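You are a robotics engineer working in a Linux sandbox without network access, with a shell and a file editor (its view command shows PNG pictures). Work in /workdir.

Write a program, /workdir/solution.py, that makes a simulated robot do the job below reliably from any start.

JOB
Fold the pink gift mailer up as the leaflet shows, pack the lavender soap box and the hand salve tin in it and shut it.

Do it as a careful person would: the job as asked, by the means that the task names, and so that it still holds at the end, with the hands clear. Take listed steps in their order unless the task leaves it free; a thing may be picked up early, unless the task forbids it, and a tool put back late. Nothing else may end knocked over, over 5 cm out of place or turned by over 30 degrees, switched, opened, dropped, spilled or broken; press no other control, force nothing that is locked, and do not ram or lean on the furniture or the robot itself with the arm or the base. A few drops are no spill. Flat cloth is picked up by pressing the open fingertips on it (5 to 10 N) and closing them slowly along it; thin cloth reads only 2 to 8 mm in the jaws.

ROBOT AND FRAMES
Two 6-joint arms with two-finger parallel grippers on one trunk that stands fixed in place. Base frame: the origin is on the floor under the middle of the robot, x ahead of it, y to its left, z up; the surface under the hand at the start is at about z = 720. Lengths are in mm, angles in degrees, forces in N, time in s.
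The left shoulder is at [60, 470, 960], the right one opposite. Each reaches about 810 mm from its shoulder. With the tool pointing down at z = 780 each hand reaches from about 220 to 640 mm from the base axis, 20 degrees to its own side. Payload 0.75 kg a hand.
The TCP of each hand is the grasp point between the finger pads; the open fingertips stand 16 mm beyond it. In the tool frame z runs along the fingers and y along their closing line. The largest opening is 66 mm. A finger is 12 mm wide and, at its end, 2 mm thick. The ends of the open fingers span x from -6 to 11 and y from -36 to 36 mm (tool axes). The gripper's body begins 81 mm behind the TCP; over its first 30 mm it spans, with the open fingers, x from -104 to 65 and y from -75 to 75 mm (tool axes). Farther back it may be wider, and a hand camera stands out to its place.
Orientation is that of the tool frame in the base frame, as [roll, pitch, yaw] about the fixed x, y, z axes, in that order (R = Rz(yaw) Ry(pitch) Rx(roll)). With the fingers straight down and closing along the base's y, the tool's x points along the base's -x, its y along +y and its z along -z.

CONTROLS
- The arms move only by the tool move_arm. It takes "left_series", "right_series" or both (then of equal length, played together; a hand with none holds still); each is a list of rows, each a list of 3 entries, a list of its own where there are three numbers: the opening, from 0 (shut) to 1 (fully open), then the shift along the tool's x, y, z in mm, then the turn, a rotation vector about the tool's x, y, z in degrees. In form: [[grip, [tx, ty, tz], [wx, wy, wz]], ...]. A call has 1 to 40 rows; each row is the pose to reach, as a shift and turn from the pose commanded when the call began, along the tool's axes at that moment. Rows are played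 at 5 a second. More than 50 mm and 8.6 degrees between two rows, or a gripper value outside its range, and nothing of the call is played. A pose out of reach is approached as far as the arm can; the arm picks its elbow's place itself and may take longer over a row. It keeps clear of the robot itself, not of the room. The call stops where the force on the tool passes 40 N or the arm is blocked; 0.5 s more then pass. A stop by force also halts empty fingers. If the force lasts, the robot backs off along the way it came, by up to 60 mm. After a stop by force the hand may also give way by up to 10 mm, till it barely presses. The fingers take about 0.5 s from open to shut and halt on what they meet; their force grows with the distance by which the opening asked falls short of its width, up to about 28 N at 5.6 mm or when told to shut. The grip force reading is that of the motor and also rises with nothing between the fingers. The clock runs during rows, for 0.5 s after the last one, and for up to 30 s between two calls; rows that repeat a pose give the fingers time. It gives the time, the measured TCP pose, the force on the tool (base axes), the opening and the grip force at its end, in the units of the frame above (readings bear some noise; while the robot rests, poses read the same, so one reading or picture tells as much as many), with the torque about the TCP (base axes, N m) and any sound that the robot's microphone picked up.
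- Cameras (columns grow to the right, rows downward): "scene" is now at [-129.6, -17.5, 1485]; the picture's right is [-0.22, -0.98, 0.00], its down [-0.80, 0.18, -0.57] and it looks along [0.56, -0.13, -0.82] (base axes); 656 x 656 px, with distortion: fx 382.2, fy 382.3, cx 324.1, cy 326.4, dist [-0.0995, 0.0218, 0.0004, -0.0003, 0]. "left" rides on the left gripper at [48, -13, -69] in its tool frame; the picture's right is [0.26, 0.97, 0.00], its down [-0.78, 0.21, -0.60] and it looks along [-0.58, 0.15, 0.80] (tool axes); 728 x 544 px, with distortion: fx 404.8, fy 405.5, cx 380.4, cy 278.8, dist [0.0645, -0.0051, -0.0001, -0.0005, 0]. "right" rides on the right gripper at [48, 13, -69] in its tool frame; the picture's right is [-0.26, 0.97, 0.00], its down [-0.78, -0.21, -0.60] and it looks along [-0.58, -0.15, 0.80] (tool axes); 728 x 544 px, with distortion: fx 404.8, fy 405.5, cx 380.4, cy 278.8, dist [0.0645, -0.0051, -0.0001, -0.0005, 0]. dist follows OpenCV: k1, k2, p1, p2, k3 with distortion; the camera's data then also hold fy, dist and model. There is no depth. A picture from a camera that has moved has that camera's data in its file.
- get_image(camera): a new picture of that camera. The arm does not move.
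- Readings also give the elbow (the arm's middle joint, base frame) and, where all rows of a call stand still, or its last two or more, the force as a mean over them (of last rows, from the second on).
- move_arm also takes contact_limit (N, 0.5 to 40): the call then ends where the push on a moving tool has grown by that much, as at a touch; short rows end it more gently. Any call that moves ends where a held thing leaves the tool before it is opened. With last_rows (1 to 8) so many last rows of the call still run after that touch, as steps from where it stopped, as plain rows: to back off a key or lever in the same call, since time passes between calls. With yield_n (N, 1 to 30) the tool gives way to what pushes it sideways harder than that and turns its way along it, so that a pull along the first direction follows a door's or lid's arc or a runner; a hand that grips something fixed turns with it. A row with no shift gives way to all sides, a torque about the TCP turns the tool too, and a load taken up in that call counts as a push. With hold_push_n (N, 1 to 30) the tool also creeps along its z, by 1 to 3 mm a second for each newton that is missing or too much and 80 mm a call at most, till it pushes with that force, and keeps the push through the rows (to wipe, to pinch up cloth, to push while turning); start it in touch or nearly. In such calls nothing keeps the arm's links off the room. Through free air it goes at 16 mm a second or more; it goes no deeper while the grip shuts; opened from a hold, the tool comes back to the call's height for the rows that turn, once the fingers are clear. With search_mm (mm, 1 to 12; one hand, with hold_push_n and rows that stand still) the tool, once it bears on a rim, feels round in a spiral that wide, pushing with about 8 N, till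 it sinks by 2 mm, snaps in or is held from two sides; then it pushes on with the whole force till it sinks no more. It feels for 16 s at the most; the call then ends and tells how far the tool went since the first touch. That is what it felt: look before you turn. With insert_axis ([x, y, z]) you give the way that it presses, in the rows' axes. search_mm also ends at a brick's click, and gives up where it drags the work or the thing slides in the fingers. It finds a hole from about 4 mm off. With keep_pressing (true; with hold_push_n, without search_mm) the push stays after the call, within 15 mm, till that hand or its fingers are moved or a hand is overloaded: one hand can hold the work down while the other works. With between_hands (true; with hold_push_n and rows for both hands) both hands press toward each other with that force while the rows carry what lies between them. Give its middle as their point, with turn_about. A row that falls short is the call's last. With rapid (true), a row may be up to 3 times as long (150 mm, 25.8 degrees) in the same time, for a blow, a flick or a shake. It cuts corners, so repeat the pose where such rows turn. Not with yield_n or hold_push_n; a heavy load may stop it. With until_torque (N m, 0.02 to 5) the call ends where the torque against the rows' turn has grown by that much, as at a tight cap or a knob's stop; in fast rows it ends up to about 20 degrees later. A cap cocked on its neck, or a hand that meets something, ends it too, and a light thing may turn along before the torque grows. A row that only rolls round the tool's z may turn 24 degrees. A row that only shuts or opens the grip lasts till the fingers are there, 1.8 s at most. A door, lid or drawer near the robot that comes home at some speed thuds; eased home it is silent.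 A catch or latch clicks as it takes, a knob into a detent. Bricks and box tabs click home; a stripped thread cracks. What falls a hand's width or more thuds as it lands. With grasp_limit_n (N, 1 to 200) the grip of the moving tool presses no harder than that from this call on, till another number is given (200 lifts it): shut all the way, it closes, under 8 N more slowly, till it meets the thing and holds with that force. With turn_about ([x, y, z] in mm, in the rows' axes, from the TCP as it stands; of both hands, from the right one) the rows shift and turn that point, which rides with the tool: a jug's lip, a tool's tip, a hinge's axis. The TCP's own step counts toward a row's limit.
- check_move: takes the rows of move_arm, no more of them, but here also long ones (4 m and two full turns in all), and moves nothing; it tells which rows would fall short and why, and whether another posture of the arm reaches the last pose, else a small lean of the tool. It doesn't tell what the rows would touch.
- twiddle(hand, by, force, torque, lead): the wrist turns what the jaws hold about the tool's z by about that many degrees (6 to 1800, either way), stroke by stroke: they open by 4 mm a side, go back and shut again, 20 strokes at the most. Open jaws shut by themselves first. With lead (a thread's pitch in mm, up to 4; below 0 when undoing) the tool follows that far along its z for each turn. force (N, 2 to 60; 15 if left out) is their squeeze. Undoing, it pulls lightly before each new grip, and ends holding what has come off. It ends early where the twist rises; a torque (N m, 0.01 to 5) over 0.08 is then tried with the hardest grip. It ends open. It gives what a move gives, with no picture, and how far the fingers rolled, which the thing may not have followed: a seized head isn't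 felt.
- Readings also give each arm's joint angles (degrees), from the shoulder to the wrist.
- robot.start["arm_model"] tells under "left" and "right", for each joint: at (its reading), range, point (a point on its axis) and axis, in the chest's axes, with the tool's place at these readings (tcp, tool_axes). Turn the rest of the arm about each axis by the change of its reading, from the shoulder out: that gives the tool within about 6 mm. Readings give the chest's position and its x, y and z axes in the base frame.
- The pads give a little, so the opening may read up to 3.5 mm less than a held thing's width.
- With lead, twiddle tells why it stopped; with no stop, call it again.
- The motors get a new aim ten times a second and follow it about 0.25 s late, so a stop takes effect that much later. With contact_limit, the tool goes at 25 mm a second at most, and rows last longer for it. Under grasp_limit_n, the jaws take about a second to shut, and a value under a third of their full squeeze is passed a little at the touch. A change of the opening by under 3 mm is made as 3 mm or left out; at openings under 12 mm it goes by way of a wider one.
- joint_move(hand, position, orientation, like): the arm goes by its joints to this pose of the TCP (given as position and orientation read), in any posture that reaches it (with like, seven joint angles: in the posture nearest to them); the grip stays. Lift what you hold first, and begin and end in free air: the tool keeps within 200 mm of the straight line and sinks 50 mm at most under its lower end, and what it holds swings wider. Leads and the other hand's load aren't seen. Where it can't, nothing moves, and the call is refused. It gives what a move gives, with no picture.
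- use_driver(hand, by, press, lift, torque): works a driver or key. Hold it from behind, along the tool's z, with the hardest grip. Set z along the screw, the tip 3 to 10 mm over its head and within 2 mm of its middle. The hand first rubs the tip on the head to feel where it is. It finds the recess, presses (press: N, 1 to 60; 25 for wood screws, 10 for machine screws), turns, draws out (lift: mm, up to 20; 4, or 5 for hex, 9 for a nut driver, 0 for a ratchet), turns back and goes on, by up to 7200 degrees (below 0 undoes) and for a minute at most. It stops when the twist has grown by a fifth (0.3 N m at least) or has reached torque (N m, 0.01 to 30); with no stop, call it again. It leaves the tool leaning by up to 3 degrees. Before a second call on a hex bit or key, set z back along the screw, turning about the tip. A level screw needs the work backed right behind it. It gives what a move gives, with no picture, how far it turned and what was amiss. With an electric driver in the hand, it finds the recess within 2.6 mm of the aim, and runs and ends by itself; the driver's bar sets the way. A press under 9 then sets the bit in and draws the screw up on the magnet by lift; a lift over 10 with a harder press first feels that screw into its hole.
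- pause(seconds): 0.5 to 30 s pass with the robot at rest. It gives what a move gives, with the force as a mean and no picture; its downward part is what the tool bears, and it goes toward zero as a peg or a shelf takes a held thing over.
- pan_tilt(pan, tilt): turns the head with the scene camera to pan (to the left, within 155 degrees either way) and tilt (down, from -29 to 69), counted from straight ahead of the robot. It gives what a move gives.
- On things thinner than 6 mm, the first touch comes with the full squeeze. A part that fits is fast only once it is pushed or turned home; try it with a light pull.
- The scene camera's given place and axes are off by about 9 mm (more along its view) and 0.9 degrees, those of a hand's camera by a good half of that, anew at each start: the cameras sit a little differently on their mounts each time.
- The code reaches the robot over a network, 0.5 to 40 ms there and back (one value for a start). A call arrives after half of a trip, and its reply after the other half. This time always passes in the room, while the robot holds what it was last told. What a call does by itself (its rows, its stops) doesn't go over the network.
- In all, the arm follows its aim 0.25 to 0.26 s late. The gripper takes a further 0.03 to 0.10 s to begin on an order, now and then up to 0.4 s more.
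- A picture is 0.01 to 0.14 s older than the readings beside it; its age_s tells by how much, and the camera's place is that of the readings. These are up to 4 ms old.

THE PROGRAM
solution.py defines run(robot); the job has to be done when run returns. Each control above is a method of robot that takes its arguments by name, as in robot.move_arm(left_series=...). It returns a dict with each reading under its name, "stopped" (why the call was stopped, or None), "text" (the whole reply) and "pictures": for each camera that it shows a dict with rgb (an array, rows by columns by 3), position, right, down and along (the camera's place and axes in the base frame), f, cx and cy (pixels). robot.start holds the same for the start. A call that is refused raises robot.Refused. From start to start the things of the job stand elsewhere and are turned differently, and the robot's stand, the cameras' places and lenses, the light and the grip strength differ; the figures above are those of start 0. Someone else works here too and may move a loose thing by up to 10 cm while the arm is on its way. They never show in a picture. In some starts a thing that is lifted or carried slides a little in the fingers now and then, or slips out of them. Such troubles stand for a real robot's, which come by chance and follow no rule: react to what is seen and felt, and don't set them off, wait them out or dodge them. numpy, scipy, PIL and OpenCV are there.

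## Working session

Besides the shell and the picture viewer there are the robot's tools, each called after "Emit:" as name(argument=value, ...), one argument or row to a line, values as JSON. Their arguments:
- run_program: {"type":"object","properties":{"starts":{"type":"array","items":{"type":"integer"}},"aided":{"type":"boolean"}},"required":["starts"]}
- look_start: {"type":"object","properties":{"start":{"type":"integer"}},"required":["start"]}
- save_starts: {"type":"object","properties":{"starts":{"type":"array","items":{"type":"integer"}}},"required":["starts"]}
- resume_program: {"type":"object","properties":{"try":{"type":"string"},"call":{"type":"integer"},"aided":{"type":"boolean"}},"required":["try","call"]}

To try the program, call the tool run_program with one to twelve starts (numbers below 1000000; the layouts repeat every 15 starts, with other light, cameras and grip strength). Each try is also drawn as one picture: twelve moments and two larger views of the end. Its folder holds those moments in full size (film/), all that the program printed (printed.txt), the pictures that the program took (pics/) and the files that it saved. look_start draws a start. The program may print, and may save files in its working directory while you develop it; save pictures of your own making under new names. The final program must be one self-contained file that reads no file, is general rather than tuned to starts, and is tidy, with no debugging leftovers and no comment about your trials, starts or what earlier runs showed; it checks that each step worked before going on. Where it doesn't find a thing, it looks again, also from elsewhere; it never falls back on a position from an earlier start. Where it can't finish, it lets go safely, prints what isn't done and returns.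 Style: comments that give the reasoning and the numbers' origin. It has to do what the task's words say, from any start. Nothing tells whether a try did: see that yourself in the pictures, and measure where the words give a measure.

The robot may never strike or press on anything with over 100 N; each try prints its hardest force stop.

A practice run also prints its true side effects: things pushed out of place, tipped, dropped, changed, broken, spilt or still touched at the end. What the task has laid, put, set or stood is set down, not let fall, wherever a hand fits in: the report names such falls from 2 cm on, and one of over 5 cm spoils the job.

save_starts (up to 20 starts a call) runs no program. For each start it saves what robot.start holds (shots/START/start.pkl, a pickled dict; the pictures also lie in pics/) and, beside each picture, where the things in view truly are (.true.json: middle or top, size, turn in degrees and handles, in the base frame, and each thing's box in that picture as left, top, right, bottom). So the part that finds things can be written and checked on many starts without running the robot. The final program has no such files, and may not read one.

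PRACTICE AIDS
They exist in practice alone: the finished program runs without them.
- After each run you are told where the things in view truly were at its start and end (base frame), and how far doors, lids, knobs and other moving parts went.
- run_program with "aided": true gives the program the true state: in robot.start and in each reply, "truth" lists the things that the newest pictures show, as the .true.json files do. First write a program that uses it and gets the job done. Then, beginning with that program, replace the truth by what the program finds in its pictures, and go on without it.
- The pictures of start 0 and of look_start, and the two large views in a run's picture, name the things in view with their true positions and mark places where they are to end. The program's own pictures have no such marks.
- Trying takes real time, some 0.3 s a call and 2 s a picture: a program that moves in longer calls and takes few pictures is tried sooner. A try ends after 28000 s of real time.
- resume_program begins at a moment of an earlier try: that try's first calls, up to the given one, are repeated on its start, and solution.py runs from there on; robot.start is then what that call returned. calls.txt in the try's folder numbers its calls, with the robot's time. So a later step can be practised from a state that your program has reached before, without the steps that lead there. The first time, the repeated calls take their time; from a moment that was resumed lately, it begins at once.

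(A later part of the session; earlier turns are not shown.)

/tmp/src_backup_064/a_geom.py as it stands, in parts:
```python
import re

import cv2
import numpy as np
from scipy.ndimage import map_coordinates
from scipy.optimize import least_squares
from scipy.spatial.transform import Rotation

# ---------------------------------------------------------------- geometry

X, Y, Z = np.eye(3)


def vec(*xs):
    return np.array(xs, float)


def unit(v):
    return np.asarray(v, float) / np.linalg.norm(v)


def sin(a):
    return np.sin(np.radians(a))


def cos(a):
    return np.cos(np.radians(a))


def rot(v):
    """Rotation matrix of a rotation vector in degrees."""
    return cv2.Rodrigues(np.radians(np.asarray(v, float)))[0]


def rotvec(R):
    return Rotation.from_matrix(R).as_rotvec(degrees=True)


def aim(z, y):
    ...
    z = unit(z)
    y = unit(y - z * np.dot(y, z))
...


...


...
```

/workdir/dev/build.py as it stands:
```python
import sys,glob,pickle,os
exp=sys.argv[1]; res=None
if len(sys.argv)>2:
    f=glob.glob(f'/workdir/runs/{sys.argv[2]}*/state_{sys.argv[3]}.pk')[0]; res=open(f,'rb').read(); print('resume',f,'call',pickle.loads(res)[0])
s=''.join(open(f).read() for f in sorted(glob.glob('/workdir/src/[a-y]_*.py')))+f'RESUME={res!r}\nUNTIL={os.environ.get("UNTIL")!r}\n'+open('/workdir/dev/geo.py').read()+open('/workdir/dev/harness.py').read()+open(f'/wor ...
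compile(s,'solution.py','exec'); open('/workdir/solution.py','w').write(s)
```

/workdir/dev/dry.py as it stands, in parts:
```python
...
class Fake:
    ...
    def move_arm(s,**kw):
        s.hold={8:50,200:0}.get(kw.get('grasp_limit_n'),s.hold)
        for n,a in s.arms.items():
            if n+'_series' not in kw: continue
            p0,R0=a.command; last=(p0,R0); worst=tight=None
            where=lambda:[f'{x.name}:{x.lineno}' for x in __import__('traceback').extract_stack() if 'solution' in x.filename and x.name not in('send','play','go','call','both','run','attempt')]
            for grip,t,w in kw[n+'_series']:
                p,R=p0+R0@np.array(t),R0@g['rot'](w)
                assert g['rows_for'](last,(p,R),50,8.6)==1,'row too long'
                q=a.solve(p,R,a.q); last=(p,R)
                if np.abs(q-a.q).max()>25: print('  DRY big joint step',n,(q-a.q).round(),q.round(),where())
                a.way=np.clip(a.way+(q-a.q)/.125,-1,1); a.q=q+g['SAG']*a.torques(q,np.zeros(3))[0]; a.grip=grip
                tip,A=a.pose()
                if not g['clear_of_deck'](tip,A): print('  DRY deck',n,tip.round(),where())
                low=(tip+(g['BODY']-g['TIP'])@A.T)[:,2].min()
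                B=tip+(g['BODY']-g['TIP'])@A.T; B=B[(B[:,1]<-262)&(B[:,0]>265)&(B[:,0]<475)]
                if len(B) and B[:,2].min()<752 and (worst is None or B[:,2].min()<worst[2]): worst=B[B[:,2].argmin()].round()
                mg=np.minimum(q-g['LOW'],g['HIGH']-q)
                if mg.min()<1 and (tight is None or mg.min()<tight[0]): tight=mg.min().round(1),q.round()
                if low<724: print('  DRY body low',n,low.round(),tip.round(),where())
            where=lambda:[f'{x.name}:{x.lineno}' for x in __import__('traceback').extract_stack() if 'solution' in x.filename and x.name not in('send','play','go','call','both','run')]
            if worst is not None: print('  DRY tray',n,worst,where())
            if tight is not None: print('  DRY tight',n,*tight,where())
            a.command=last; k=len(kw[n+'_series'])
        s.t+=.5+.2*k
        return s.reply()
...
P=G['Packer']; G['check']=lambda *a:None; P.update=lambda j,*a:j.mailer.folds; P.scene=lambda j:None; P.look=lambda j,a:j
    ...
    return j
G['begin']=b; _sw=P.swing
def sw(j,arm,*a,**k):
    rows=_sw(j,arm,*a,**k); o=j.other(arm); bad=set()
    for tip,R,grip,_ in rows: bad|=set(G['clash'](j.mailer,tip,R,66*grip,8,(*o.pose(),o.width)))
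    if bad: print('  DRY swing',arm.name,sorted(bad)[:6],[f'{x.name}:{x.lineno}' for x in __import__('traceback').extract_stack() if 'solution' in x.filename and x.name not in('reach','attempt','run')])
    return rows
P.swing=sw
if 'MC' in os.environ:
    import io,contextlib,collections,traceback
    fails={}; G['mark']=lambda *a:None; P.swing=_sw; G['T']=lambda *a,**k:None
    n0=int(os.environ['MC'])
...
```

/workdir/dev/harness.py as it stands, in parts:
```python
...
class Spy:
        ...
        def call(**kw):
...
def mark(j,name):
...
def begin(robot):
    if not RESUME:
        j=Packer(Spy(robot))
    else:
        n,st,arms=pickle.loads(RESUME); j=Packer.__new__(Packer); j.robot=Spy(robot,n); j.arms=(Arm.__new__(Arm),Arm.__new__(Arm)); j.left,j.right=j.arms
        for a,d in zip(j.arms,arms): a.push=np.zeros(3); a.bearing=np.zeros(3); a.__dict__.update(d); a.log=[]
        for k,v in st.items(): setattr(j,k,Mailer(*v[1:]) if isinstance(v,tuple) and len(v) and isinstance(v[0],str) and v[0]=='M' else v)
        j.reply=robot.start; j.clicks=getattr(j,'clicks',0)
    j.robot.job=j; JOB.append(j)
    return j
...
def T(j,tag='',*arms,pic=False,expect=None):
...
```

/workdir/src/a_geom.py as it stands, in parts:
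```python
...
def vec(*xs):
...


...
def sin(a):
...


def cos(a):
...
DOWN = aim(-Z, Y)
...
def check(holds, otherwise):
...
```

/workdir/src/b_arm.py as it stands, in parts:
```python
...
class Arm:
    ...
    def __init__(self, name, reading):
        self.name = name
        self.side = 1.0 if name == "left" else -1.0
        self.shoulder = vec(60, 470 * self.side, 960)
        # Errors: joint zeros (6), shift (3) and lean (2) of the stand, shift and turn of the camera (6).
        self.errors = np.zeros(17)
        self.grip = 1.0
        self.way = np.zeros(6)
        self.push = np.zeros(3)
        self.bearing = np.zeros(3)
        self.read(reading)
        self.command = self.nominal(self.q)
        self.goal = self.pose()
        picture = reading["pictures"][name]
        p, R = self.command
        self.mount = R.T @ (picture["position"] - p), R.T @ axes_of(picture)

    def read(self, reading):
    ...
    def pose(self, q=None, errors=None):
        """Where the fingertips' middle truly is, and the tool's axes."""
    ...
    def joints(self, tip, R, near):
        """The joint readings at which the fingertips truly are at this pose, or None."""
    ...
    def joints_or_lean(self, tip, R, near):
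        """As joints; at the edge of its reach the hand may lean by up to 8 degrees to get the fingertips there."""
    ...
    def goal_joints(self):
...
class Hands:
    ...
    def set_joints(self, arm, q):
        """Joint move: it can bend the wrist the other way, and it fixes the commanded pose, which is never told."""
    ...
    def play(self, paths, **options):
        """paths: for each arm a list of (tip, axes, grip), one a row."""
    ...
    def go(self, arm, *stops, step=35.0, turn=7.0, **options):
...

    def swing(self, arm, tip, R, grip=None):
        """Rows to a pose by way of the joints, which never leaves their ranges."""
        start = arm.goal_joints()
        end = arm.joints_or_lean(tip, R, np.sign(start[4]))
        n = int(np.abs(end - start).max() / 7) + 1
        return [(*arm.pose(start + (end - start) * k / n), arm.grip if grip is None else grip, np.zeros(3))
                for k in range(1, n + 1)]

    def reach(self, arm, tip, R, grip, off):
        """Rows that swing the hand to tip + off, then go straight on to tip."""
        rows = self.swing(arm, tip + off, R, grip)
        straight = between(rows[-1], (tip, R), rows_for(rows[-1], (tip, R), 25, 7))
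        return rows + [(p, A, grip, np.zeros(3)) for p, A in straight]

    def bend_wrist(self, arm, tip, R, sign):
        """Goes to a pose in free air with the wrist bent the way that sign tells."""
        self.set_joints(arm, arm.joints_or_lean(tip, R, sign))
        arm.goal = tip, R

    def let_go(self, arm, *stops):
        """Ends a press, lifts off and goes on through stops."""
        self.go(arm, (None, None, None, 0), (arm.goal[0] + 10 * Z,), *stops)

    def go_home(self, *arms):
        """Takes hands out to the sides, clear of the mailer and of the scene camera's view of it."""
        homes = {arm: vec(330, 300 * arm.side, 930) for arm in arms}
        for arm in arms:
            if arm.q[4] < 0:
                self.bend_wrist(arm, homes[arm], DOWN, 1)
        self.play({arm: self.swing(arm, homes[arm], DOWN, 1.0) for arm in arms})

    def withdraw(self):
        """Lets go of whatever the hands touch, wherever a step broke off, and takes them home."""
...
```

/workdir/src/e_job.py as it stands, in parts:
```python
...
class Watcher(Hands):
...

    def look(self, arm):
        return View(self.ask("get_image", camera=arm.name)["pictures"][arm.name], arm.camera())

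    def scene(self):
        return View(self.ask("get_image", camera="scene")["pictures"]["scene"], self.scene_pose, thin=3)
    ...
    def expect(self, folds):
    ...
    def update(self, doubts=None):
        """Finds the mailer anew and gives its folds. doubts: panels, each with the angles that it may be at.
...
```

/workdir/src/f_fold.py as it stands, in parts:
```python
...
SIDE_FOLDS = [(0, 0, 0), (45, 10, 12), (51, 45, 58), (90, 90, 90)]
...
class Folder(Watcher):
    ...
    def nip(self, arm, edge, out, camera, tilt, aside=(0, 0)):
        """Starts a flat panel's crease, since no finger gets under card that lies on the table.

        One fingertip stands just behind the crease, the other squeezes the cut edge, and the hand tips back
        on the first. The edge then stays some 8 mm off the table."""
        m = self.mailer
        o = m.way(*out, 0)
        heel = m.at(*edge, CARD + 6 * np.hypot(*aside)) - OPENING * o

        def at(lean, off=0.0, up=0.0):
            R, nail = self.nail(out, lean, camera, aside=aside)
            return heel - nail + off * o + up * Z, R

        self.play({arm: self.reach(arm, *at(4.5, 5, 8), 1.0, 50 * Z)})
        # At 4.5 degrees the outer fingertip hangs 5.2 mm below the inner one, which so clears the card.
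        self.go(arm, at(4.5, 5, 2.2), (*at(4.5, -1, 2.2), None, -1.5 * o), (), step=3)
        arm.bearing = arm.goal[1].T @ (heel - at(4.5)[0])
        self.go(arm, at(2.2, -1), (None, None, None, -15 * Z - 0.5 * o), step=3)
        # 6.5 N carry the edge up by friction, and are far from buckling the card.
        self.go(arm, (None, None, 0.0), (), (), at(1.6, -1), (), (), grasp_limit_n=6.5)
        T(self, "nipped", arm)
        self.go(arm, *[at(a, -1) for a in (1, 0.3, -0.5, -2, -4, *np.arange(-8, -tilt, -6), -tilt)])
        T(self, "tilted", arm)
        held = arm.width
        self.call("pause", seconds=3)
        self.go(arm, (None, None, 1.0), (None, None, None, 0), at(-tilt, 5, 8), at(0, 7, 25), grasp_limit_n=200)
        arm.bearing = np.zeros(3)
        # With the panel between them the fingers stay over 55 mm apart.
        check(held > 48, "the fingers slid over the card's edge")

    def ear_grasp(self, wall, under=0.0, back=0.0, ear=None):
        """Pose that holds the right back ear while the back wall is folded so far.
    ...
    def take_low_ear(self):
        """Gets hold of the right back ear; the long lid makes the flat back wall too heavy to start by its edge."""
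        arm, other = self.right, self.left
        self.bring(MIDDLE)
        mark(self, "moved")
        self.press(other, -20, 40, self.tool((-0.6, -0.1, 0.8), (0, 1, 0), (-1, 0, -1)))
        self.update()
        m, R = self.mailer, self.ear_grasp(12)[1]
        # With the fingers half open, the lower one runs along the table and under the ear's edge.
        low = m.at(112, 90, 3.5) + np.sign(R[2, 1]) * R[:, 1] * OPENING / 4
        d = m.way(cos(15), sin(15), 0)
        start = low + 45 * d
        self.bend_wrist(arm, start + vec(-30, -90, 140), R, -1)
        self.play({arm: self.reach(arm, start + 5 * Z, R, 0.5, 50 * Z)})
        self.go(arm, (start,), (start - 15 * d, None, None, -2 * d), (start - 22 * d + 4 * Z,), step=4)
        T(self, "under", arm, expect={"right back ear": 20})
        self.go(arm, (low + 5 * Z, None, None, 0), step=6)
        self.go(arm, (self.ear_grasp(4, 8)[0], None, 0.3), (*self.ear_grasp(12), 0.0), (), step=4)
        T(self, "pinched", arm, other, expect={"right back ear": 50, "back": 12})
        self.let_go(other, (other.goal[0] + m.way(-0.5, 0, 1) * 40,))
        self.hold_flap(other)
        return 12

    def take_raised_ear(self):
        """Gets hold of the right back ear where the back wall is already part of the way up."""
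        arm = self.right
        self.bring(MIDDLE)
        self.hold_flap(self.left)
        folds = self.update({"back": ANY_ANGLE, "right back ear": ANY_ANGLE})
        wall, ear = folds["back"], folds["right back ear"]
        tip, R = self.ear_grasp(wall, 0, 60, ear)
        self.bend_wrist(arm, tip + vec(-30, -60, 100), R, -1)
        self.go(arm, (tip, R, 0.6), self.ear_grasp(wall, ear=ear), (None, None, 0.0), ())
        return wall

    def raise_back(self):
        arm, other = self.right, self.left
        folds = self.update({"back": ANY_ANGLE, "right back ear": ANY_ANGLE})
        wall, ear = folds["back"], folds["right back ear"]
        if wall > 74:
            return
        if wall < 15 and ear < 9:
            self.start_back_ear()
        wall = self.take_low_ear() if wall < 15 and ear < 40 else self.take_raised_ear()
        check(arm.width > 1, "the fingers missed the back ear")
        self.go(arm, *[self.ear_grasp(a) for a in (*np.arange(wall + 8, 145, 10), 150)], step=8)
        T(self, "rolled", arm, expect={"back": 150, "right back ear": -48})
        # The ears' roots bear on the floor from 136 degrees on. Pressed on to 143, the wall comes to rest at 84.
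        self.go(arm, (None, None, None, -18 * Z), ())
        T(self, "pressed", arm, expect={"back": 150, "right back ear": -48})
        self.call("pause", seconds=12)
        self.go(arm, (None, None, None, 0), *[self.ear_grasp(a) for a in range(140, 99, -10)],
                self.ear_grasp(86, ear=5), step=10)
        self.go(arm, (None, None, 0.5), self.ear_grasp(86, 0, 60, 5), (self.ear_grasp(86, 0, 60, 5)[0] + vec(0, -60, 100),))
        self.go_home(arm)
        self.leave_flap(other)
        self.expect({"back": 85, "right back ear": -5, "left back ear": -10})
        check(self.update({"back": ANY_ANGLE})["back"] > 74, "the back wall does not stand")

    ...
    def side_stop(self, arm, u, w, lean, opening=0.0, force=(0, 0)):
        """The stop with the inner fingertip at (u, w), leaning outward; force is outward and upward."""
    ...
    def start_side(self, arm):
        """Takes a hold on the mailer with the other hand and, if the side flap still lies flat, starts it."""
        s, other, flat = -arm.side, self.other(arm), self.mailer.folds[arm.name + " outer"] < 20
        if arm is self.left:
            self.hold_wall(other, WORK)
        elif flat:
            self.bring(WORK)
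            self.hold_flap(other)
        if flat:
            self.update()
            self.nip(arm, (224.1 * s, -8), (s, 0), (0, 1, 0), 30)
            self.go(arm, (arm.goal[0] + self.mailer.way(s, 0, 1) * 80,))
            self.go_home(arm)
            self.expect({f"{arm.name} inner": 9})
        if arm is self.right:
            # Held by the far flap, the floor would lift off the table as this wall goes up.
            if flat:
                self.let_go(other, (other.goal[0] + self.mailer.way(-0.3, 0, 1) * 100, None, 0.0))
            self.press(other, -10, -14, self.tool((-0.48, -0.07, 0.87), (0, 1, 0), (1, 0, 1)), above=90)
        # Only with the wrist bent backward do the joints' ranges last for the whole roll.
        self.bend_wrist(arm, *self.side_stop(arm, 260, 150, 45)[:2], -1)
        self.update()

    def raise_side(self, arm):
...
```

```bash
cd /workdir && python3 - <<'E'
def rep(a,b):
    global s
    assert s.count(a)==1,(s.count(a),a); s=s.replace(a,b)
p='src/b_arm.py'; s=open(p).read()
a=s.index('    def swing(self'); b=s.index('    def reach(self')
s=s[:a]+'''    def by_joints(self, arm, end, grip):
        """Rows that turn each joint evenly, and so never leave the joints' ranges."""
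        start = arm.goal_joints()
        n = int(np.abs(end - start).max() / 7) + 1
        return [(*arm.pose(start + (end - start) * k / n), grip, np.zeros(3)) for k in range(1, n + 1)]

    def swing(self, arm, tip, R, grip):
        return self.by_joints(arm, arm.joints_or_lean(tip, R, np.sign(arm.q[4])), grip)

'''+s[b:]
a=s.index('    def bend_wrist(self'); b=s.index('    def let_go(self')
s=s[:a]+'''    def bend_wrist(self, arm, sign):
        """Bends the wrist the way that sign tells, high up at the arm's home; rows cannot take it through straight."""
        if np.sign(arm.q[4]) != sign:
            q = np.r_[arm.joints(arm.home, DOWN, 1)[:3], 0, -15 * sign, 0]
            self.play({arm: self.by_joints(arm, q, arm.grip)})
            q[4] *= -1
            self.set_joints(arm, q)
            arm.goal = arm.pose(q)

'''+s[b:]
rep('''        homes = {arm: vec(330, 300 * arm.side, 930) for arm in arms}
        for arm in arms:
            if arm.q[4] < 0:
                self.bend_wrist(arm, homes[arm], DOWN, 1)
        self.play({arm: self.swing(arm, homes[arm], DOWN, 1.0) for arm in arms})
''','''        for arm in arms:
            self.bend_wrist(arm, 1)
        self.play({arm: self.swing(arm, arm.home, DOWN, 1.0) for arm in arms})
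''')
rep('''        self.shoulder = vec(60, 470 * self.side, 960)
''','''        self.shoulder = vec(60, 470 * self.side, 960)
        self.home = vec(330, 300 * self.side, 930)
''')
open(p,'w').write(s)
p='src/e_job.py'; s=open(p).read()
rep('''    def look(self, arm):
''','''    def look(self, arm):
        # A picture is up to 0.14 s older than the readings, and the soft arm still creeps when a call ends.
        self.call("pause", seconds=1)
''')
open(p,'w').write(s)
p='src/f_fold.py'; s=open(p).read()
rep('''        self.bend_wrist(arm, start + vec(-30, -90, 140), R, -1)
        self.play({arm: self.reach(arm, start + 5 * Z, R, 0.5, 50 * Z)})
''','''        self.bend_wrist(arm, -1)
        self.play({arm: self.reach(arm, start + 5 * Z, R, 0.5, vec(0, -30, 100))})
''')
rep('''        self.bend_wrist(arm, tip + vec(-30, -60, 100), R, -1)
        self.go(arm, (tip, R, 0.6), self.ear_grasp(wall, ear=ear), (None, None, 0.0), ())
''','''        self.bend_wrist(arm, -1)
        self.play({arm: self.reach(arm, tip, R, 0.6, vec(-30, -60, 100))})
        self.go(arm, self.ear_grasp(wall, ear=ear), (None, None, 0.0), ())
''')
rep('''            self.go_home(arm)
            self.expect({f"{arm.name} inner": 9})
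''','''            self.expect({f"{arm.name} inner": 9})
''')
rep('''        self.bend_wrist(arm, *self.side_stop(arm, 260, 150, 45)[:2], -1)
        self.update()
''','''        self.bend_wrist(arm, -1)
        self.play({arm: self.swing(arm, *self.side_stop(arm, 260, 150, 45)[:3])})
        self.update()
''')
rep("check(held > 48,","check(held > 55,")
open(p,'w').write(s)
p='dev/harness.py'; s=open(p).read()
rep("a.__dict__.update(d); a.log=[]","a.__dict__.update(d); a.log=[]; a.home=vec(330,300*a.side,930)")
open(p,'w').write(s)
p='dev/dry.py'; s=open(p).read()
rep("_sw=P.swing","_sw=P.by_joints"); rep("P.swing=sw\n","P.by_joints=sw\n"); rep("P.swing=_sw;","P.by_joints=_sw;"); rep("not in('reach','attempt','run')","not in('reach','swing','attempt','run')"); rep("'both','run')]","'both','run','ask','attempt')]")
open(p,'w').write(s)
E
python3 dev/build.py e40 062 cal && python3 dev/dry.py -q | grep -v -E "MARK|soap|salve"
cat > dev/e46.py <<'E'
def run(robot):
    j=begin(robot); arm,other=j.right,j.left; j.withdraw()
    j.update({"right outer, right top, right inner": SIDE_FOLDS})
    j.start_side(arm); mark(j,'started')
    at=lambda *s:j.side_stop(arm,*s)
    arc = [at(93.2 + r * cos(a), r * sin(a), 50, opening, (-1, 0.4)) for a, r, opening in ((20, 118, 0), (32, 115, 0), (45, 112, 0), (60, 110, 0), (75, 108, 10), (88, 104, 25))]
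    j.play({arm: j.reach(arm, *at(232, 8, 37)[:3], 40 * Z)})
    j.go(arm, at(230, 2, 37), at(220, 2, 37, 0, (-2.5, 0)), at(218, 10, 40, 0, (-2.5, 0.4)), at(215, 23, 45, 0, (-2, 0.4)), step=4); T(j,'under',arm)
    for k,s in enumerate(arc+[at(78, 95, 55, 40), at(68, 84, 56, 48), at(65,78,55,52), at(62, 72, 54, 56)]):
        j.go(arm,s,step=8); T(j,f'arc {k}',arm)
E
python3 dev/build.py e46 080_start4 fail2
```

```text
resume /workdir/runs/062_start2/state_cal.pk call 31
  DRY tray right [ 416. -263.  751.] ['fold_ears:1195', 'fold_ear:1184']
  DRY swing left ['rail/left wing:5', 'rail/left wing:7', 'rail/lid:5', 'rail/lid:7', 'rail/tuck:5', 'rail/tuck:6'] ['roll_side:1342', 'start_side:1270', 'press:951']
  DRY tray right [ 430. -322.  750.] ['roll_side:1343', 'raise_side:1287']
  DRY swing left ['f-/left wing:5', 'f-/left wing:7', 'f-/left wing:8'] ['shut:1583', 'press:951']
   lid 90
dry ok, time 569
resume /workdir/runs/080_start4/state_fail2.pk call 197
```

Emit:
resume_program(
  try="runs/080_start4",
  call=197,
  aided=true,
)

```text
start 4: the program ran to its end; ended at 564 s after 44 calls; force stops 0; side effects: gift mailer is still touched; gift mailer right side is still touched; gift mailer right inner is still touched; picture: runs/081_start4/film.png
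truly, at the start (base frame, mm): pink gift mailer middle [343.0, -14.0, 721.0], turned -122.0 degrees; lavender soap box middle [310.0, -356.0, 733.0], turned -87.0 degrees; pink gift mailer inside top [346.0, -16.0, 723.0], turned -122.0 degrees; hand salve tin middle [403.0, -357.0, 732.0], turned -91.0 degrees; pink gift mailer back wall middle [419.0, -63.0, 721.0], turned to -0.0 degrees (shut 90.0, open 0.0); pink gift mailer front wall middle [266.0, 34.0, 721.0], turned to 0.0 degrees (shut 90.0, open 0.0); pink gift mailer left outer wall middle [409.0, 92.0, 721.0], turned to -0.0 degrees (shut 90.0, open 0.0); pink gift mailer left back ear middle [480.0, 37.0, 721.0], turned to 0.0 degrees (shut 90.0, open 0.0); pink gift mailer left front ear middle [329.0, 131.0, 721.0], turned to -0.0 degrees (shut 90.0, open 0.0); pink gift mailer left wall top middle [428.0, 121.0, 721.0], turned to 0.0 degrees (shut 90.0, open 0.0); pink gift mailer right outer wall middle [276.0, -120.0, 721.0], turned to -0.0 degrees (shut 90.0, open 0.0); pink gift mailer right back ear middle [356.0, -160.0, 721.0], turned to 0.0 degrees (shut 90.0, open 0.0); pink gift mailer left inner wall middle [446.0, 150.0, 721.0], turned to 0.0 degrees (shut 90.0, open 0.0); pink gift mailer lid middle [495.0, -110.0, 721.0], turned to -0.0 degrees (shut 90.0, open 0.0); pink gift mailer right wall top middle [258.0, -150.0, 721.0], turned to 0.0 degrees (shut 90.0, open 0.0); pink gift mailer left lid wing middle [551.0, -21.0, 721.0], turned to 0.0 degrees (shut 90.0, open 0.0)
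truly, at the end (base frame, mm): pink gift mailer middle [407.0, 11.0, 721.0], turned -90.0 degrees; lavender soap box middle [310.0, -356.0, 733.0], turned -87.0 degrees; pink gift mailer inside top [411.0, 11.0, 723.0], turned -90.0 degrees; hand salve tin middle [403.0, -357.0, 732.0], turned -91.0 degrees; pink gift mailer right wall top middle [407.0, -80.0, 788.0], turned to 15.2 degrees (shut 90.0, open 0.0); pink gift mailer right outer wall middle [407.0, -82.0, 753.0], turned to 91.0 degrees (shut 90.0, open 0.0); pink gift mailer right front ear middle [370.0, -77.0, 755.0], turned to 95.5 degrees (shut 90.0, open 0.0); pink gift mailer right inner wall middle [407.0, -49.0, 795.0], turned to 67.0 degrees (shut 90.0, open 0.0); pink gift mailer front wall middle [344.0, 11.0, 752.0], turned to 82.4 degrees (shut 90.0, open 0.0); pink gift mailer right back ear middle [449.0, -78.0, 758.0], turned to 92.5 degrees (shut 90.0, open 0.0); pink gift mailer left front ear middle [370.0, 104.0, 755.0], turned to 83.1 degrees (shut 90.0, open 0.0); pink gift mailer back wall middle [475.0, 11.0, 752.0], turned to 73.4 degrees (shut 90.0, open 0.0); pink gift mailer left back ear middle [450.0, 105.0, 758.0], turned to 80.3 degrees (shut 90.0, open 0.0); pink gift mailer left outer wall middle [407.0, 136.0, 722.0], turned to 0.0 degrees (shut 90.0, open 0.0); pink gift mailer right lid wing middle [501.0, -95.0, 837.0], turned to 0.0 degrees (shut 90.0, open 0.0); pink gift mailer left wall top middle [407.0, 171.0, 722.0], turned to 0.4 degrees (shut 90.0, open 0.0)
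truly, parts that move: pink gift mailer back wall turns from 90 (shut) to 0 (open) degrees: -0 at the start, -0 to 141.3 on the way, 73.4 at the end; pink gift mailer front wall turns from 90 (shut) to 0 (open) degrees: 0 at the start, 0 to 149.9 on the way, 82.4 at the end; pink gift mailer left outer wall turns from 90 (shut) to 0 (open) degrees: -0 at the start, -3.3 to 1 on the way, 0 at the end; pink gift mailer left back ear turns from 90 (shut) to 0 (open) degrees: 0 at the start, -11 to 159.3 on the way, 80.3 at the end; pink gift mailer left front ear turns from 90 (shut) to 0 (open) degrees: -0 at the start, -33.6 to 163.4 on the way, 83.1 at the end; pink gift mailer left wall top turns from 90 (shut) to 0 (open) degrees: 0 at the start, -0.4 to 9.5 on the way, 0.4 at the end; pink gift mailer right outer wall turns from 90 (shut) to 0 (open) degrees: -0 at the start, -0.1 to 91 on the way, 91 at the end; pink gift mailer right back ear turns from 90 (shut) to 0 (open) degrees: 0 at the start, -45.1 to 155.5 on the way, 92.5 at the end
```

```bash
cd /workdir && cat $(ls -d runs/* | tail -1)/log.txt | cut -c1-200 | tail -14
```

```text
[218] tilted: rT=9 rI=34 | off [0.8 0.6] 0.0 | r miss [0 1 1] F [ 3 -1 15] w 62 f-/right back ear:-4 f-/right front ear:-6 f-/right outer:0 f-/right top:0 f+/right inner:-2
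   see [403.3  14.7 -89.3] 0.99 {'back': 73} err [-0.4  0.4 -0. ]
MARK started call 229 t 547.2
[231] under: rO=2 rT=7 rI=27 | off [0.4 0.4] 0.0 | r miss [-4 -2 2] F [ 1 2 -2] w 0 f+/right inner:-0
[232] arc 0: rO=8 rT=8 rI=29 | off [0.4 0.4] 0.0 | r miss [-2 -2 1] F [ 0 1 -2] w 0 f+/right inner:-1
[233] arc 1: rO=16 rT=10 rI=31 | off [0.4 0.4] 0.0 | r miss [-1 -1 -0] F [ 1 -1 -3] w 0 f+/right inner:-1
[234] arc 2: rO=28 rI=32 | off [0.4 0.4] 0.0 | r miss [ 0 -1 -0] F [ 1 -1 -2] w 0 f+/right inner:-1 f-/right inner:1
[235] arc 3: rO=45 rI=30 | off [0.4 0.4] 0.0 | r miss [-1 -0 0] F [-1 3 -3] w 0 f+/right inner:0 f-/right inner:0
[236] arc 4: rO=64 rT=9 rI=29 | off [0.4 0.4] 0.0 | r miss [-3 -2 0] F [-1 2 -2] w 10 f+/right inner:0
[237] arc 5: rbe=85 rO=78 rT=8 rI=27 | off [0.4 0.4] 0.0 | r miss [-2 -3 0] F [ 2 -2 2] w 25 f+/right inner:0
[238] arc 6: rbe=89 rO=90 | off [0.4 0.4] 0.0 | r miss [0 1 1] F [ 2 -2 2] w 40 f+/right inner:-0
[239] arc 7: rbe=91 rT=15 rI=39 | off [0.4 0.4] 0.0 | r miss [0 3 5] F [ 2 -2 5] w 48 f-/right front ear:-2 f-/right outer:0 f+/right inner:-0
[240] arc 8: rO=91 rI=53 | off [0.4 0.4] 0.0 | r miss [-1 3 4] F [ 3 -3 5] w 53 f-/right front ear:-2 f-/right outer:0 f+/right inner:0
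[241] arc 9: rbe=92 rI=67 | off [0.4 0.4] 0.0 | r miss [-0 3 3] F [4 0 4] w 57 f-/right front ear:-1 f-/right outer:0 f+/right inner:0
```

```bash
cd /workdir && ls && ls src dev && wc -l src/*.py && cat src/a_geom.py
```

```text
dev
pics
runs
shots
solution.py
src
start0
dev:
avg.pkl
base.py
build.py
bundle.py
c1.py
c2.py
calfit.py
core.py
dry.py
e1.py
e10.py
e11.py
e12.py
e13.py
e14.py
e15.py
e16.py
e17.py
e18.py
e19.py
e2.py
e20.py
e21.py
e22.py
e23.py
e24.py
e25.py
e26.py
e27.py
e28.py
e3.py
e30.py
e31.py
e32.py
e4.py
e40.py
e41.py
e42.py
e43.py
e44.py
e45.py
e46.py
e5.py
e6.py
e7.py
e8.py
e9.py
errmodel.py
g_pack_old.txt
geo.py
harness.py
k1.py
kin.py
lib.py
mont.py
rollbase.py
show.py
survey.pk
t1.py
v1.py
v10.py
v2.py
v3.py
v4.py
v5.py
v6.py
v7.py
v8.py
v9.py
vis0.py

src:
a_geom.py
b_arm.py
c_vision.py
d_calib.py
e_job.py
f_fold.py
g_pack.py
h_run.py
   59 src/a_geom.py
  316 src/b_arm.py
  380 src/c_vision.py
   57 src/d_calib.py
   96 src/e_job.py
  454 src/f_fold.py
  251 src/g_pack.py
   44 src/h_run.py
 1657 total
import re
from collections import namedtuple
from contextlib import suppress

import cv2
import numpy as np
from scipy.ndimage import map_coordinates
from scipy.optimize import least_squares
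from scipy.spatial.transform import Rotation

# ---------------------------------------------------------------- geometry

X, Y, Z = np.eye(3)


def vec(*xs):
    return np.array(xs, float)


def unit(v):
    return np.asarray(v, float) / np.linalg.norm(v)


def sin(a):
    return np.sin(np.radians(a))


def cos(a):
    return np.cos(np.radians(a))


def rot(v):
    """Rotation matrix of a rotation vector in degrees."""
    return cv2.Rodrigues(np.radians(np.asarray(v, float)))[0]


def rotvec(R):
    return Rotation.from_matrix(R).as_rotvec(degrees=True)


def aim(z, y):
    """Tool frame with the fingers along z, closing as nearly along y as can be."""
    z = unit(z)
    y = unit(y - z * np.dot(y, z))
    return np.column_stack([np.cross(y, z), y, z])


DOWN = aim(-Z, Y)


class Failed(Exception):
    """A step of the job could not be done."""


def check(holds, otherwise):
    if not holds:
        raise Failed(otherwise)
```

```bash
cd /workdir && cat src/b_arm.py
```

```text
# ---------------------------------------------------------------- the arms

# Link lengths and joint ranges are those of robot.start["arm_model"].
UPPER = vec(60, 0, 300)
FOREARM = 300.0
HAND = 199.8
# The ranges are cut by 1.5 degrees for the friction's lead, and the elbow's short of the stretched arm.
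LOW, HIGH = vec(-173.5, -102.5, 20, -173.5, -103.5, -173.5), vec(173.5, 68.5, 176.5, 173.5, 124.5, 173.5)
FLANGE = np.array([[0, 0, 1], [0, 1, 0], [-1, 0, 0]], float)
# Friction leaves each joint this far (degrees) behind its aim, whichever way it last moved: so much
# when it bears nothing, and so much more for each N m.
BAND = vec(0.27, 0.1, 0.09, 0.22, 0.13, 0.42)
BAND_LOADED = vec(0, 0.097, 0.155, 0.15, 0.18, 0)
# Degrees by which each joint sags for each N m of the arm's own weight.
SAG = vec(0, 0.165, 0.155, 0.6, 0.6, 0)
# Degrees by which each joint gives for each N m that a push on the fingers puts on it.
GIVE = vec(1.2, 0.24, 0.26, 1.5, 1.3, 1.5)
OPENING = 66.0
# Middle of the fingers' ends in the tool frame.
TIP = vec(2.5, 0, 16)


class Arm:
    """Kinematics of one arm, with the errors of its readings that calibration finds."""

    def __init__(self, name, reading):
        self.name = name
        self.side = 1.0 if name == "left" else -1.0
        self.shoulder = vec(60, 470 * self.side, 960)
        self.home = vec(330, 300 * self.side, 930)
        # Errors: joint zeros (6), shift (3) and lean (2) of the stand, shift and turn of the camera (6).
        self.errors = np.zeros(17)
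        self.grip = 1.0
        self.way = np.zeros(6)
        self.push = np.zeros(3)
        self.bearing = np.zeros(3)
        self.read(reading)
        self.command = self.nominal(self.q)
        self.goal = self.pose()
        picture = reading["pictures"][name]
        p, R = self.command
        self.mount = R.T @ (picture["position"] - p), R.T @ axes_of(picture)

    def read(self, reading):
        # The pose is given more finely than the joint angles, so they are worked back from it.
        near = np.array(reading[self.name + "_joint angles"], float)[[0, 1, 3, 4, 5, 6]]
        R = Rotation.from_euler("xyz", reading[self.name + "_orientation"], degrees=True).as_matrix()
        q = self.solve(np.array(reading[self.name + "_position"], float), R, near)
        self.q = near if q is None else q
        self.width = reading[self.name + "_gripper_width"]
        self.force = np.array(reading[self.name + "_wrist_force"], float)

    def nominal(self, q):
        s = self.side
        upper = rot(-s * q[0] * Z) @ rot(q[1] * Y)
        fore = upper @ rot((q[2] - 90) * Y)
        hand = fore @ rot(-s * q[3] * X) @ rot(q[4] * Y) @ rot(-s * q[5] * X)
        return self.shoulder + upper @ UPPER + fore[:, 0] * FOREARM + hand[:, 0] * HAND, hand @ FLANGE

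    def solve(self, p, R, near):
        """Joint angles for a pose as read (elbow up), or None where it is out of reach.

        near: joint angles to keep close to, or the sign that the wrist's bend shall have."""
        s = self.side
        d = p - HAND * R[:, 2] - self.shoulder
        far, upper = np.linalg.norm(d), np.linalg.norm(UPPER)
        if far >= upper + FOREARM:
            return None
        crook = np.degrees(np.arctan2(UPPER[0], UPPER[2]))
        at_shoulder = np.degrees(np.arccos((upper**2 + far**2 - FOREARM**2) / (2 * upper * far)))
        at_elbow = np.degrees(np.arccos((upper**2 + FOREARM**2 - far**2) / (2 * upper * FOREARM)))
        q0 = -s * np.degrees(np.arctan2(d[1], d[0]))
        q1 = 90 - np.degrees(np.arcsin(d[2] / far)) - at_shoulder - crook
        q2 = 180 + crook - at_elbow
        M = (rot(-s * q0 * Z) @ rot((q1 + q2 - 90) * Y)).T @ R @ FLANGE.T
        a, b, c = np.degrees([np.arctan2(M[1, 0], -M[2, 0]), np.arccos(np.clip(M[0, 0], -1, 1)),
                              np.arctan2(M[0, 1], M[0, 2])])
        both = [vec(q0, q1, q2, -s * a, b, -s * c),
                vec(q0, q1, q2, -s * a % 360 - 180, -b, -s * c % 360 - 180)]
        if np.isscalar(near):
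            return both[int(near < 0)]
        return min((near + (q - near + 180) % 360 - 180 for q in both), key=lambda q: np.abs(q - near).sum())

    def pose(self, q=None, errors=None):
        """Where the fingertips' middle truly is, and the tool's axes."""
        e = self.errors if errors is None else errors
        p, R = self.nominal((self.q if q is None else q) + e[:6])
        lean = rot([e[9], e[10], 0])
        return self.shoulder + e[6:9] + lean @ (p + R @ TIP - self.shoulder), lean @ R

    def joints(self, tip, R, near):
        """The joint readings at which the fingertips truly are at this pose, or None."""
        e = self.errors
        back = rot([e[9], e[10], 0]).T
        q = self.solve(self.shoulder + back @ (tip - R @ TIP - self.shoulder - e[6:9]), back @ R, near)
        return q - e[:6] if q is not None and (q - e[:6] > LOW).all() and (q - e[:6] < HIGH).all() else None

    def joints_or_lean(self, tip, R, near):
        """As joints; at the edge of its reach the hand may lean by up to 8 degrees to get the fingertips there."""
        q = self.joints(tip, R, near)
        if q is not None:
            return q

        def misses(q):
            p, A = self.pose(q)
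            return np.r_[p - tip, rotvec(A @ R.T) / 8]

        for start in self.solve(tip - R @ TIP, R, near), self.q if np.isscalar(near) else near:
            if start is not None:
                fit = least_squares(misses, np.clip(start, LOW, HIGH), bounds=(LOW, HIGH), max_nfev=30)
                if np.linalg.norm(fit.fun) < 1:
                    return fit.x
        raise Failed(f"the {self.name} hand cannot reach {np.round(tip)}")

    def goal_joints(self):
        with suppress(Failed):
            return self.joints_or_lean(*self.goal, self.q)
        return self.q

    def camera(self, q=None, errors=None):
        e = self.errors if errors is None else errors
        tip, R = self.pose(q, e)
        return tip + R @ (self.mount[0] + e[11:14] - TIP), R @ rot(e[14:17]) @ self.mount[1]

    def torques(self, q, push):
        """Torques on the joints (N m): from the arm's weight, and from a force that pushes the fingertips."""
        s = self.side
        upper = rot(-s * q[0] * Z) @ rot(q[1] * Y)
        fore = upper @ rot((q[2] - 90) * Y)
        p, R = self.nominal(q)
        elbow, wrist = self.shoulder + upper @ UPPER, p - HAND * R[:, 2]
        pivots = np.array([self.shoulder, self.shoulder, elbow, wrist, wrist, wrist])
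        axes = np.array([-s * Z, upper[:, 1], upper[:, 1], -s * fore[:, 0], (fore @ rot(-s * q[3] * X))[:, 1],
                         -s * R[:, 2]])

        def of(force, at, joints):
            return 1e-3 * (np.cross(at - pivots, force) * axes).sum(1) * (np.arange(6) < joints)

        # Masses of the maker's links: upper arm, forearm, wrist and gripper.
        weight = (of(-7.75 * Z, 0.3 * self.shoulder + 0.7 * elbow, 2) + of(-7.16 * Z, 0.37 * elbow + 0.63 * wrist, 3)
                  + of(-1.13 * Z, wrist + 45 * R[:, 2], 5) + of(-5.89 * Z, p + R @ vec(-12, 0, -100), 6))
        return weight, of(push, p + R @ (TIP + self.bearing), 6)

    def lead(self, q, force):
        """How far the aim must lie from q for the arm to come to rest at q, pressing with this force."""
        weight, push = self.torques(q, -force)
        return self.way * (BAND + BAND_LOADED * np.abs(weight + push)) - SAG * weight - GIVE * push

    def row(self, q, grip):
        p0, R0 = self.command
        p, R = self.nominal(q)
        return [float(np.clip(grip, 0, 1)), (R0.T @ (p - p0)).tolist(), rotvec(R0.T @ R).tolist()]

    def aims(self, path):
        """Joint aims for a path of true poses, each led by the friction band."""
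        near, out = self.goal_joints(), []
        for tip, R, grip, force in path:
            q = self.joints_or_lean(tip, R, near)
            # The lead changes sides over 0.25 degrees of travel, so that a joint that stands is left alone.
            self.way = np.clip(self.way + (q - near) / 0.125, -1, 1)
            out.append((q + self.lead(q, force), grip))
            near = q
        return out


def between(a, b, n):
    """n poses on the straight way from pose a to pose b, b being the last."""
    turn = rotvec(a[1].T @ b[1])
    return [(a[0] + (b[0] - a[0]) * k / n, a[1] @ rot(turn * k / n)) for k in range(1, n + 1)]


def rows_for(a, b, step, turn):
    return max(1, int(np.ceil(max(np.linalg.norm(b[0] - a[0]) / step,
                                  np.linalg.norm(rotvec(a[1].T @ b[1])) / turn))))


class Hands:
    """Moves both arms along paths of true fingertip poses."""

    def __init__(self, robot):
        self.robot = robot
        self.left, self.right = self.arms = Arm("left", robot.start), Arm("right", robot.start)
        self.reply, self.clicks = robot.start, 0
        for arm in self.arms:
            self.set_joints(arm, arm.q)

    def ask(self, control, **arguments):
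        try:
            reply = getattr(self.robot, control)(**arguments)
        except self.robot.Refused as why:
            raise Failed(f"{control} was refused: {why}") from None
        self.clicks += sum(line.count("click") for line in reply["text"].splitlines() if line.startswith("heard"))
        return reply

    def call(self, control, **arguments):
        self.reply = self.ask(control, **arguments)
        for arm in self.arms:
            arm.read(self.reply)

    def set_joints(self, arm, q):
        """Joint move: it can bend the wrist the other way, and it fixes the commanded pose, which is never told."""
        p, R = arm.nominal(q)
        self.call("joint_move", hand=arm.name, position=p.tolist(), like=np.insert(q, 2, 0).tolist(),
                  orientation=Rotation.from_matrix(R).as_euler("xyz", degrees=True).tolist())
        arm.aimed, arm.command = q, (p, R)

    def send(self, aims, **options):
        """Plays joint aims (with the grip) for one or both arms; steps too long for a row are split."""
        last = {arm: arm.aimed for arm in aims}
        rows = {arm: [] for arm in aims}
        for k in range(max(len(a) for a in aims.values())):
            now = {arm: a[min(k, len(a) - 1)] for arm, a in aims.items()}
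            n = max(rows_for(arm.nominal(last[arm]), arm.nominal(q), 47, 8.2) for arm, (q, _) in now.items())
            for arm, (q, grip) in now.items():
                rows[arm] += [(last[arm] + (q - last[arm]) * i / n, grip) for i in range(1, n + 1)]
                last[arm] = q
        done = 0
        while done < len(rows[arm]):
            series = {arm.name + "_series": [arm.row(*r) for r in a[done:done + 40]] for arm, a in rows.items()}
            self.call("move_arm", **series, **options)
            why = self.reply["stopped"]
            row = re.search(r"row (\d+)", why or "")
            done = min(done + (int(row[1]) if row else 40), len(rows[arm]))
            short = [arm for arm in aims if f"{arm.name} hand out of reach" in self.reply["text"]]
            # Card that slides out from between the fingers counts as a lost hold, but is no reason to stop.
            failed = short or why and "left the tool" not in why
            for arm, a in rows.items():
                arm.aimed, arm.grip = a[done - 1]
                arm.command = arm.nominal(arm.aimed)
            # A stop leaves the commanded pose unknown by a centimetre or so, so it is set anew.
            for arm in aims if why or short else ():
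                if failed:
                    self.set_joints(arm, arm.q + arm.lead(arm.q, np.zeros(3)))
                    arm.goal, arm.push = arm.pose(), np.zeros(3)
                else:
                    self.set_joints(arm, arm.aimed)
            if failed:
                raise Failed("a move was stopped: " + (why or "out of reach"))

    def play(self, paths, **options):
        """paths: for each arm a list of (tip, axes, grip), one a row."""
        aims = {arm: arm.aims(path) for arm, path in paths.items()}
        for arm, path in paths.items():
            arm.goal, arm.push = path[-1][:2], path[-1][3]
        self.send(aims, **options)

    def path(self, arm, stops, step=35.0, turn=7.0):
        """Rows through stops (tip, axes, grip, force to press with); None keeps what went before."""
        out, pose, grip, push = [], arm.goal, arm.grip, arm.push
        for stop in stops:
            tip, R, g, f = (tuple(stop) + (None,) * 4)[:4]
            to = (pose[0] if tip is None else np.asarray(tip, float), pose[1] if R is None else R)
            f = push if f is None else f * np.ones(3)
            n = max(rows_for(pose, to, step, turn), int(np.linalg.norm(f - push) / 5))
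            if g is not None and abs(g - grip) > 0.05:
                n = max(n, 3)
            grip = grip if g is None else g
            out += [(p, A, grip, push + (f - push) * (k + 1) / n) for k, (p, A) in enumerate(between(pose, to, n))]
            pose, push = to, f
        return out

    def go(self, arm, *stops, step=35.0, turn=7.0, **options):
        self.play({arm: self.path(arm, stops, step, turn)}, **options)

    def both(self, left, right, step=35.0, turn=7.0):
        self.play({arm: self.path(arm, stops, step, turn) for arm, stops in zip(self.arms, (left, right))})

    def by_joints(self, arm, end, grip):
        """Rows that turn each joint evenly, and so never leave the joints' ranges."""
        start = arm.goal_joints()
        n = int(np.abs(end - start).max() / 7) + 1
        return [(*arm.pose(start + (end - start) * k / n), grip, np.zeros(3)) for k in range(1, n + 1)]

    def swing(self, arm, tip, R, grip):
        return self.by_joints(arm, arm.joints_or_lean(tip, R, np.sign(arm.q[4])), grip)

    def reach(self, arm, tip, R, grip, off):
        """Rows that swing the hand to tip + off, then go straight on to tip."""
        rows = self.swing(arm, tip + off, R, grip)
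        straight = between(rows[-1], (tip, R), rows_for(rows[-1], (tip, R), 25, 7))
        return rows + [(p, A, grip, np.zeros(3)) for p, A in straight]

    def bend_wrist(self, arm, sign):
        """Bends the wrist the way that sign tells, high up at the arm's home; rows cannot take it through straight."""
        if np.sign(arm.q[4]) != sign:
            q = np.r_[arm.joints(arm.home, DOWN, 1)[:3], 0, -15 * sign, 0]
            self.play({arm: self.by_joints(arm, q, arm.grip)})
            q[4] *= -1
            self.set_joints(arm, q)
            arm.goal = arm.pose(q)

    def let_go(self, arm, *stops):
        """Ends a press, lifts off and goes on through stops."""
        self.go(arm, (None, None, None, 0), (arm.goal[0] + 10 * Z,), *stops)

    def go_home(self, *arms):
        """Takes hands out to the sides, clear of the mailer and of the scene camera's view of it."""
        for arm in arms:
            self.bend_wrist(arm, 1)
        self.play({arm: self.swing(arm, arm.home, DOWN, 1.0) for arm in arms})

    def withdraw(self):
        """Lets go of whatever the hands touch, wherever a step broke off, and takes them home."""
        for arm in self.arms:
            arm.bearing = np.zeros(3)
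            tip, R = arm.goal = arm.pose()
            # Sprung card would carry the box along on half open fingers, so they open as far as the table lets them.
            room = 2 * (tip[2] - TABLE) / max(abs(R[2, 1]), 0.05)
            stops = [(tip, R, min(max(room, arm.width + 8), OPENING) / OPENING, 0), (tip - 40 * R[:, 2] + 15 * Z,),
                     (tip - 40 * R[:, 2] + 70 * Z,), (tip - 40 * R[:, 2] + vec(0, 110 * arm.side, 80),)]
            for stop in stops if abs(tip[1]) < 280 or tip[2] < 850 else ():
                # A stop that is out of reach is left out; the others still lead away from the work.
                with suppress(Failed):
                    self.go(arm, stop, grasp_limit_n=200)
        self.go_home(*self.arms)
```

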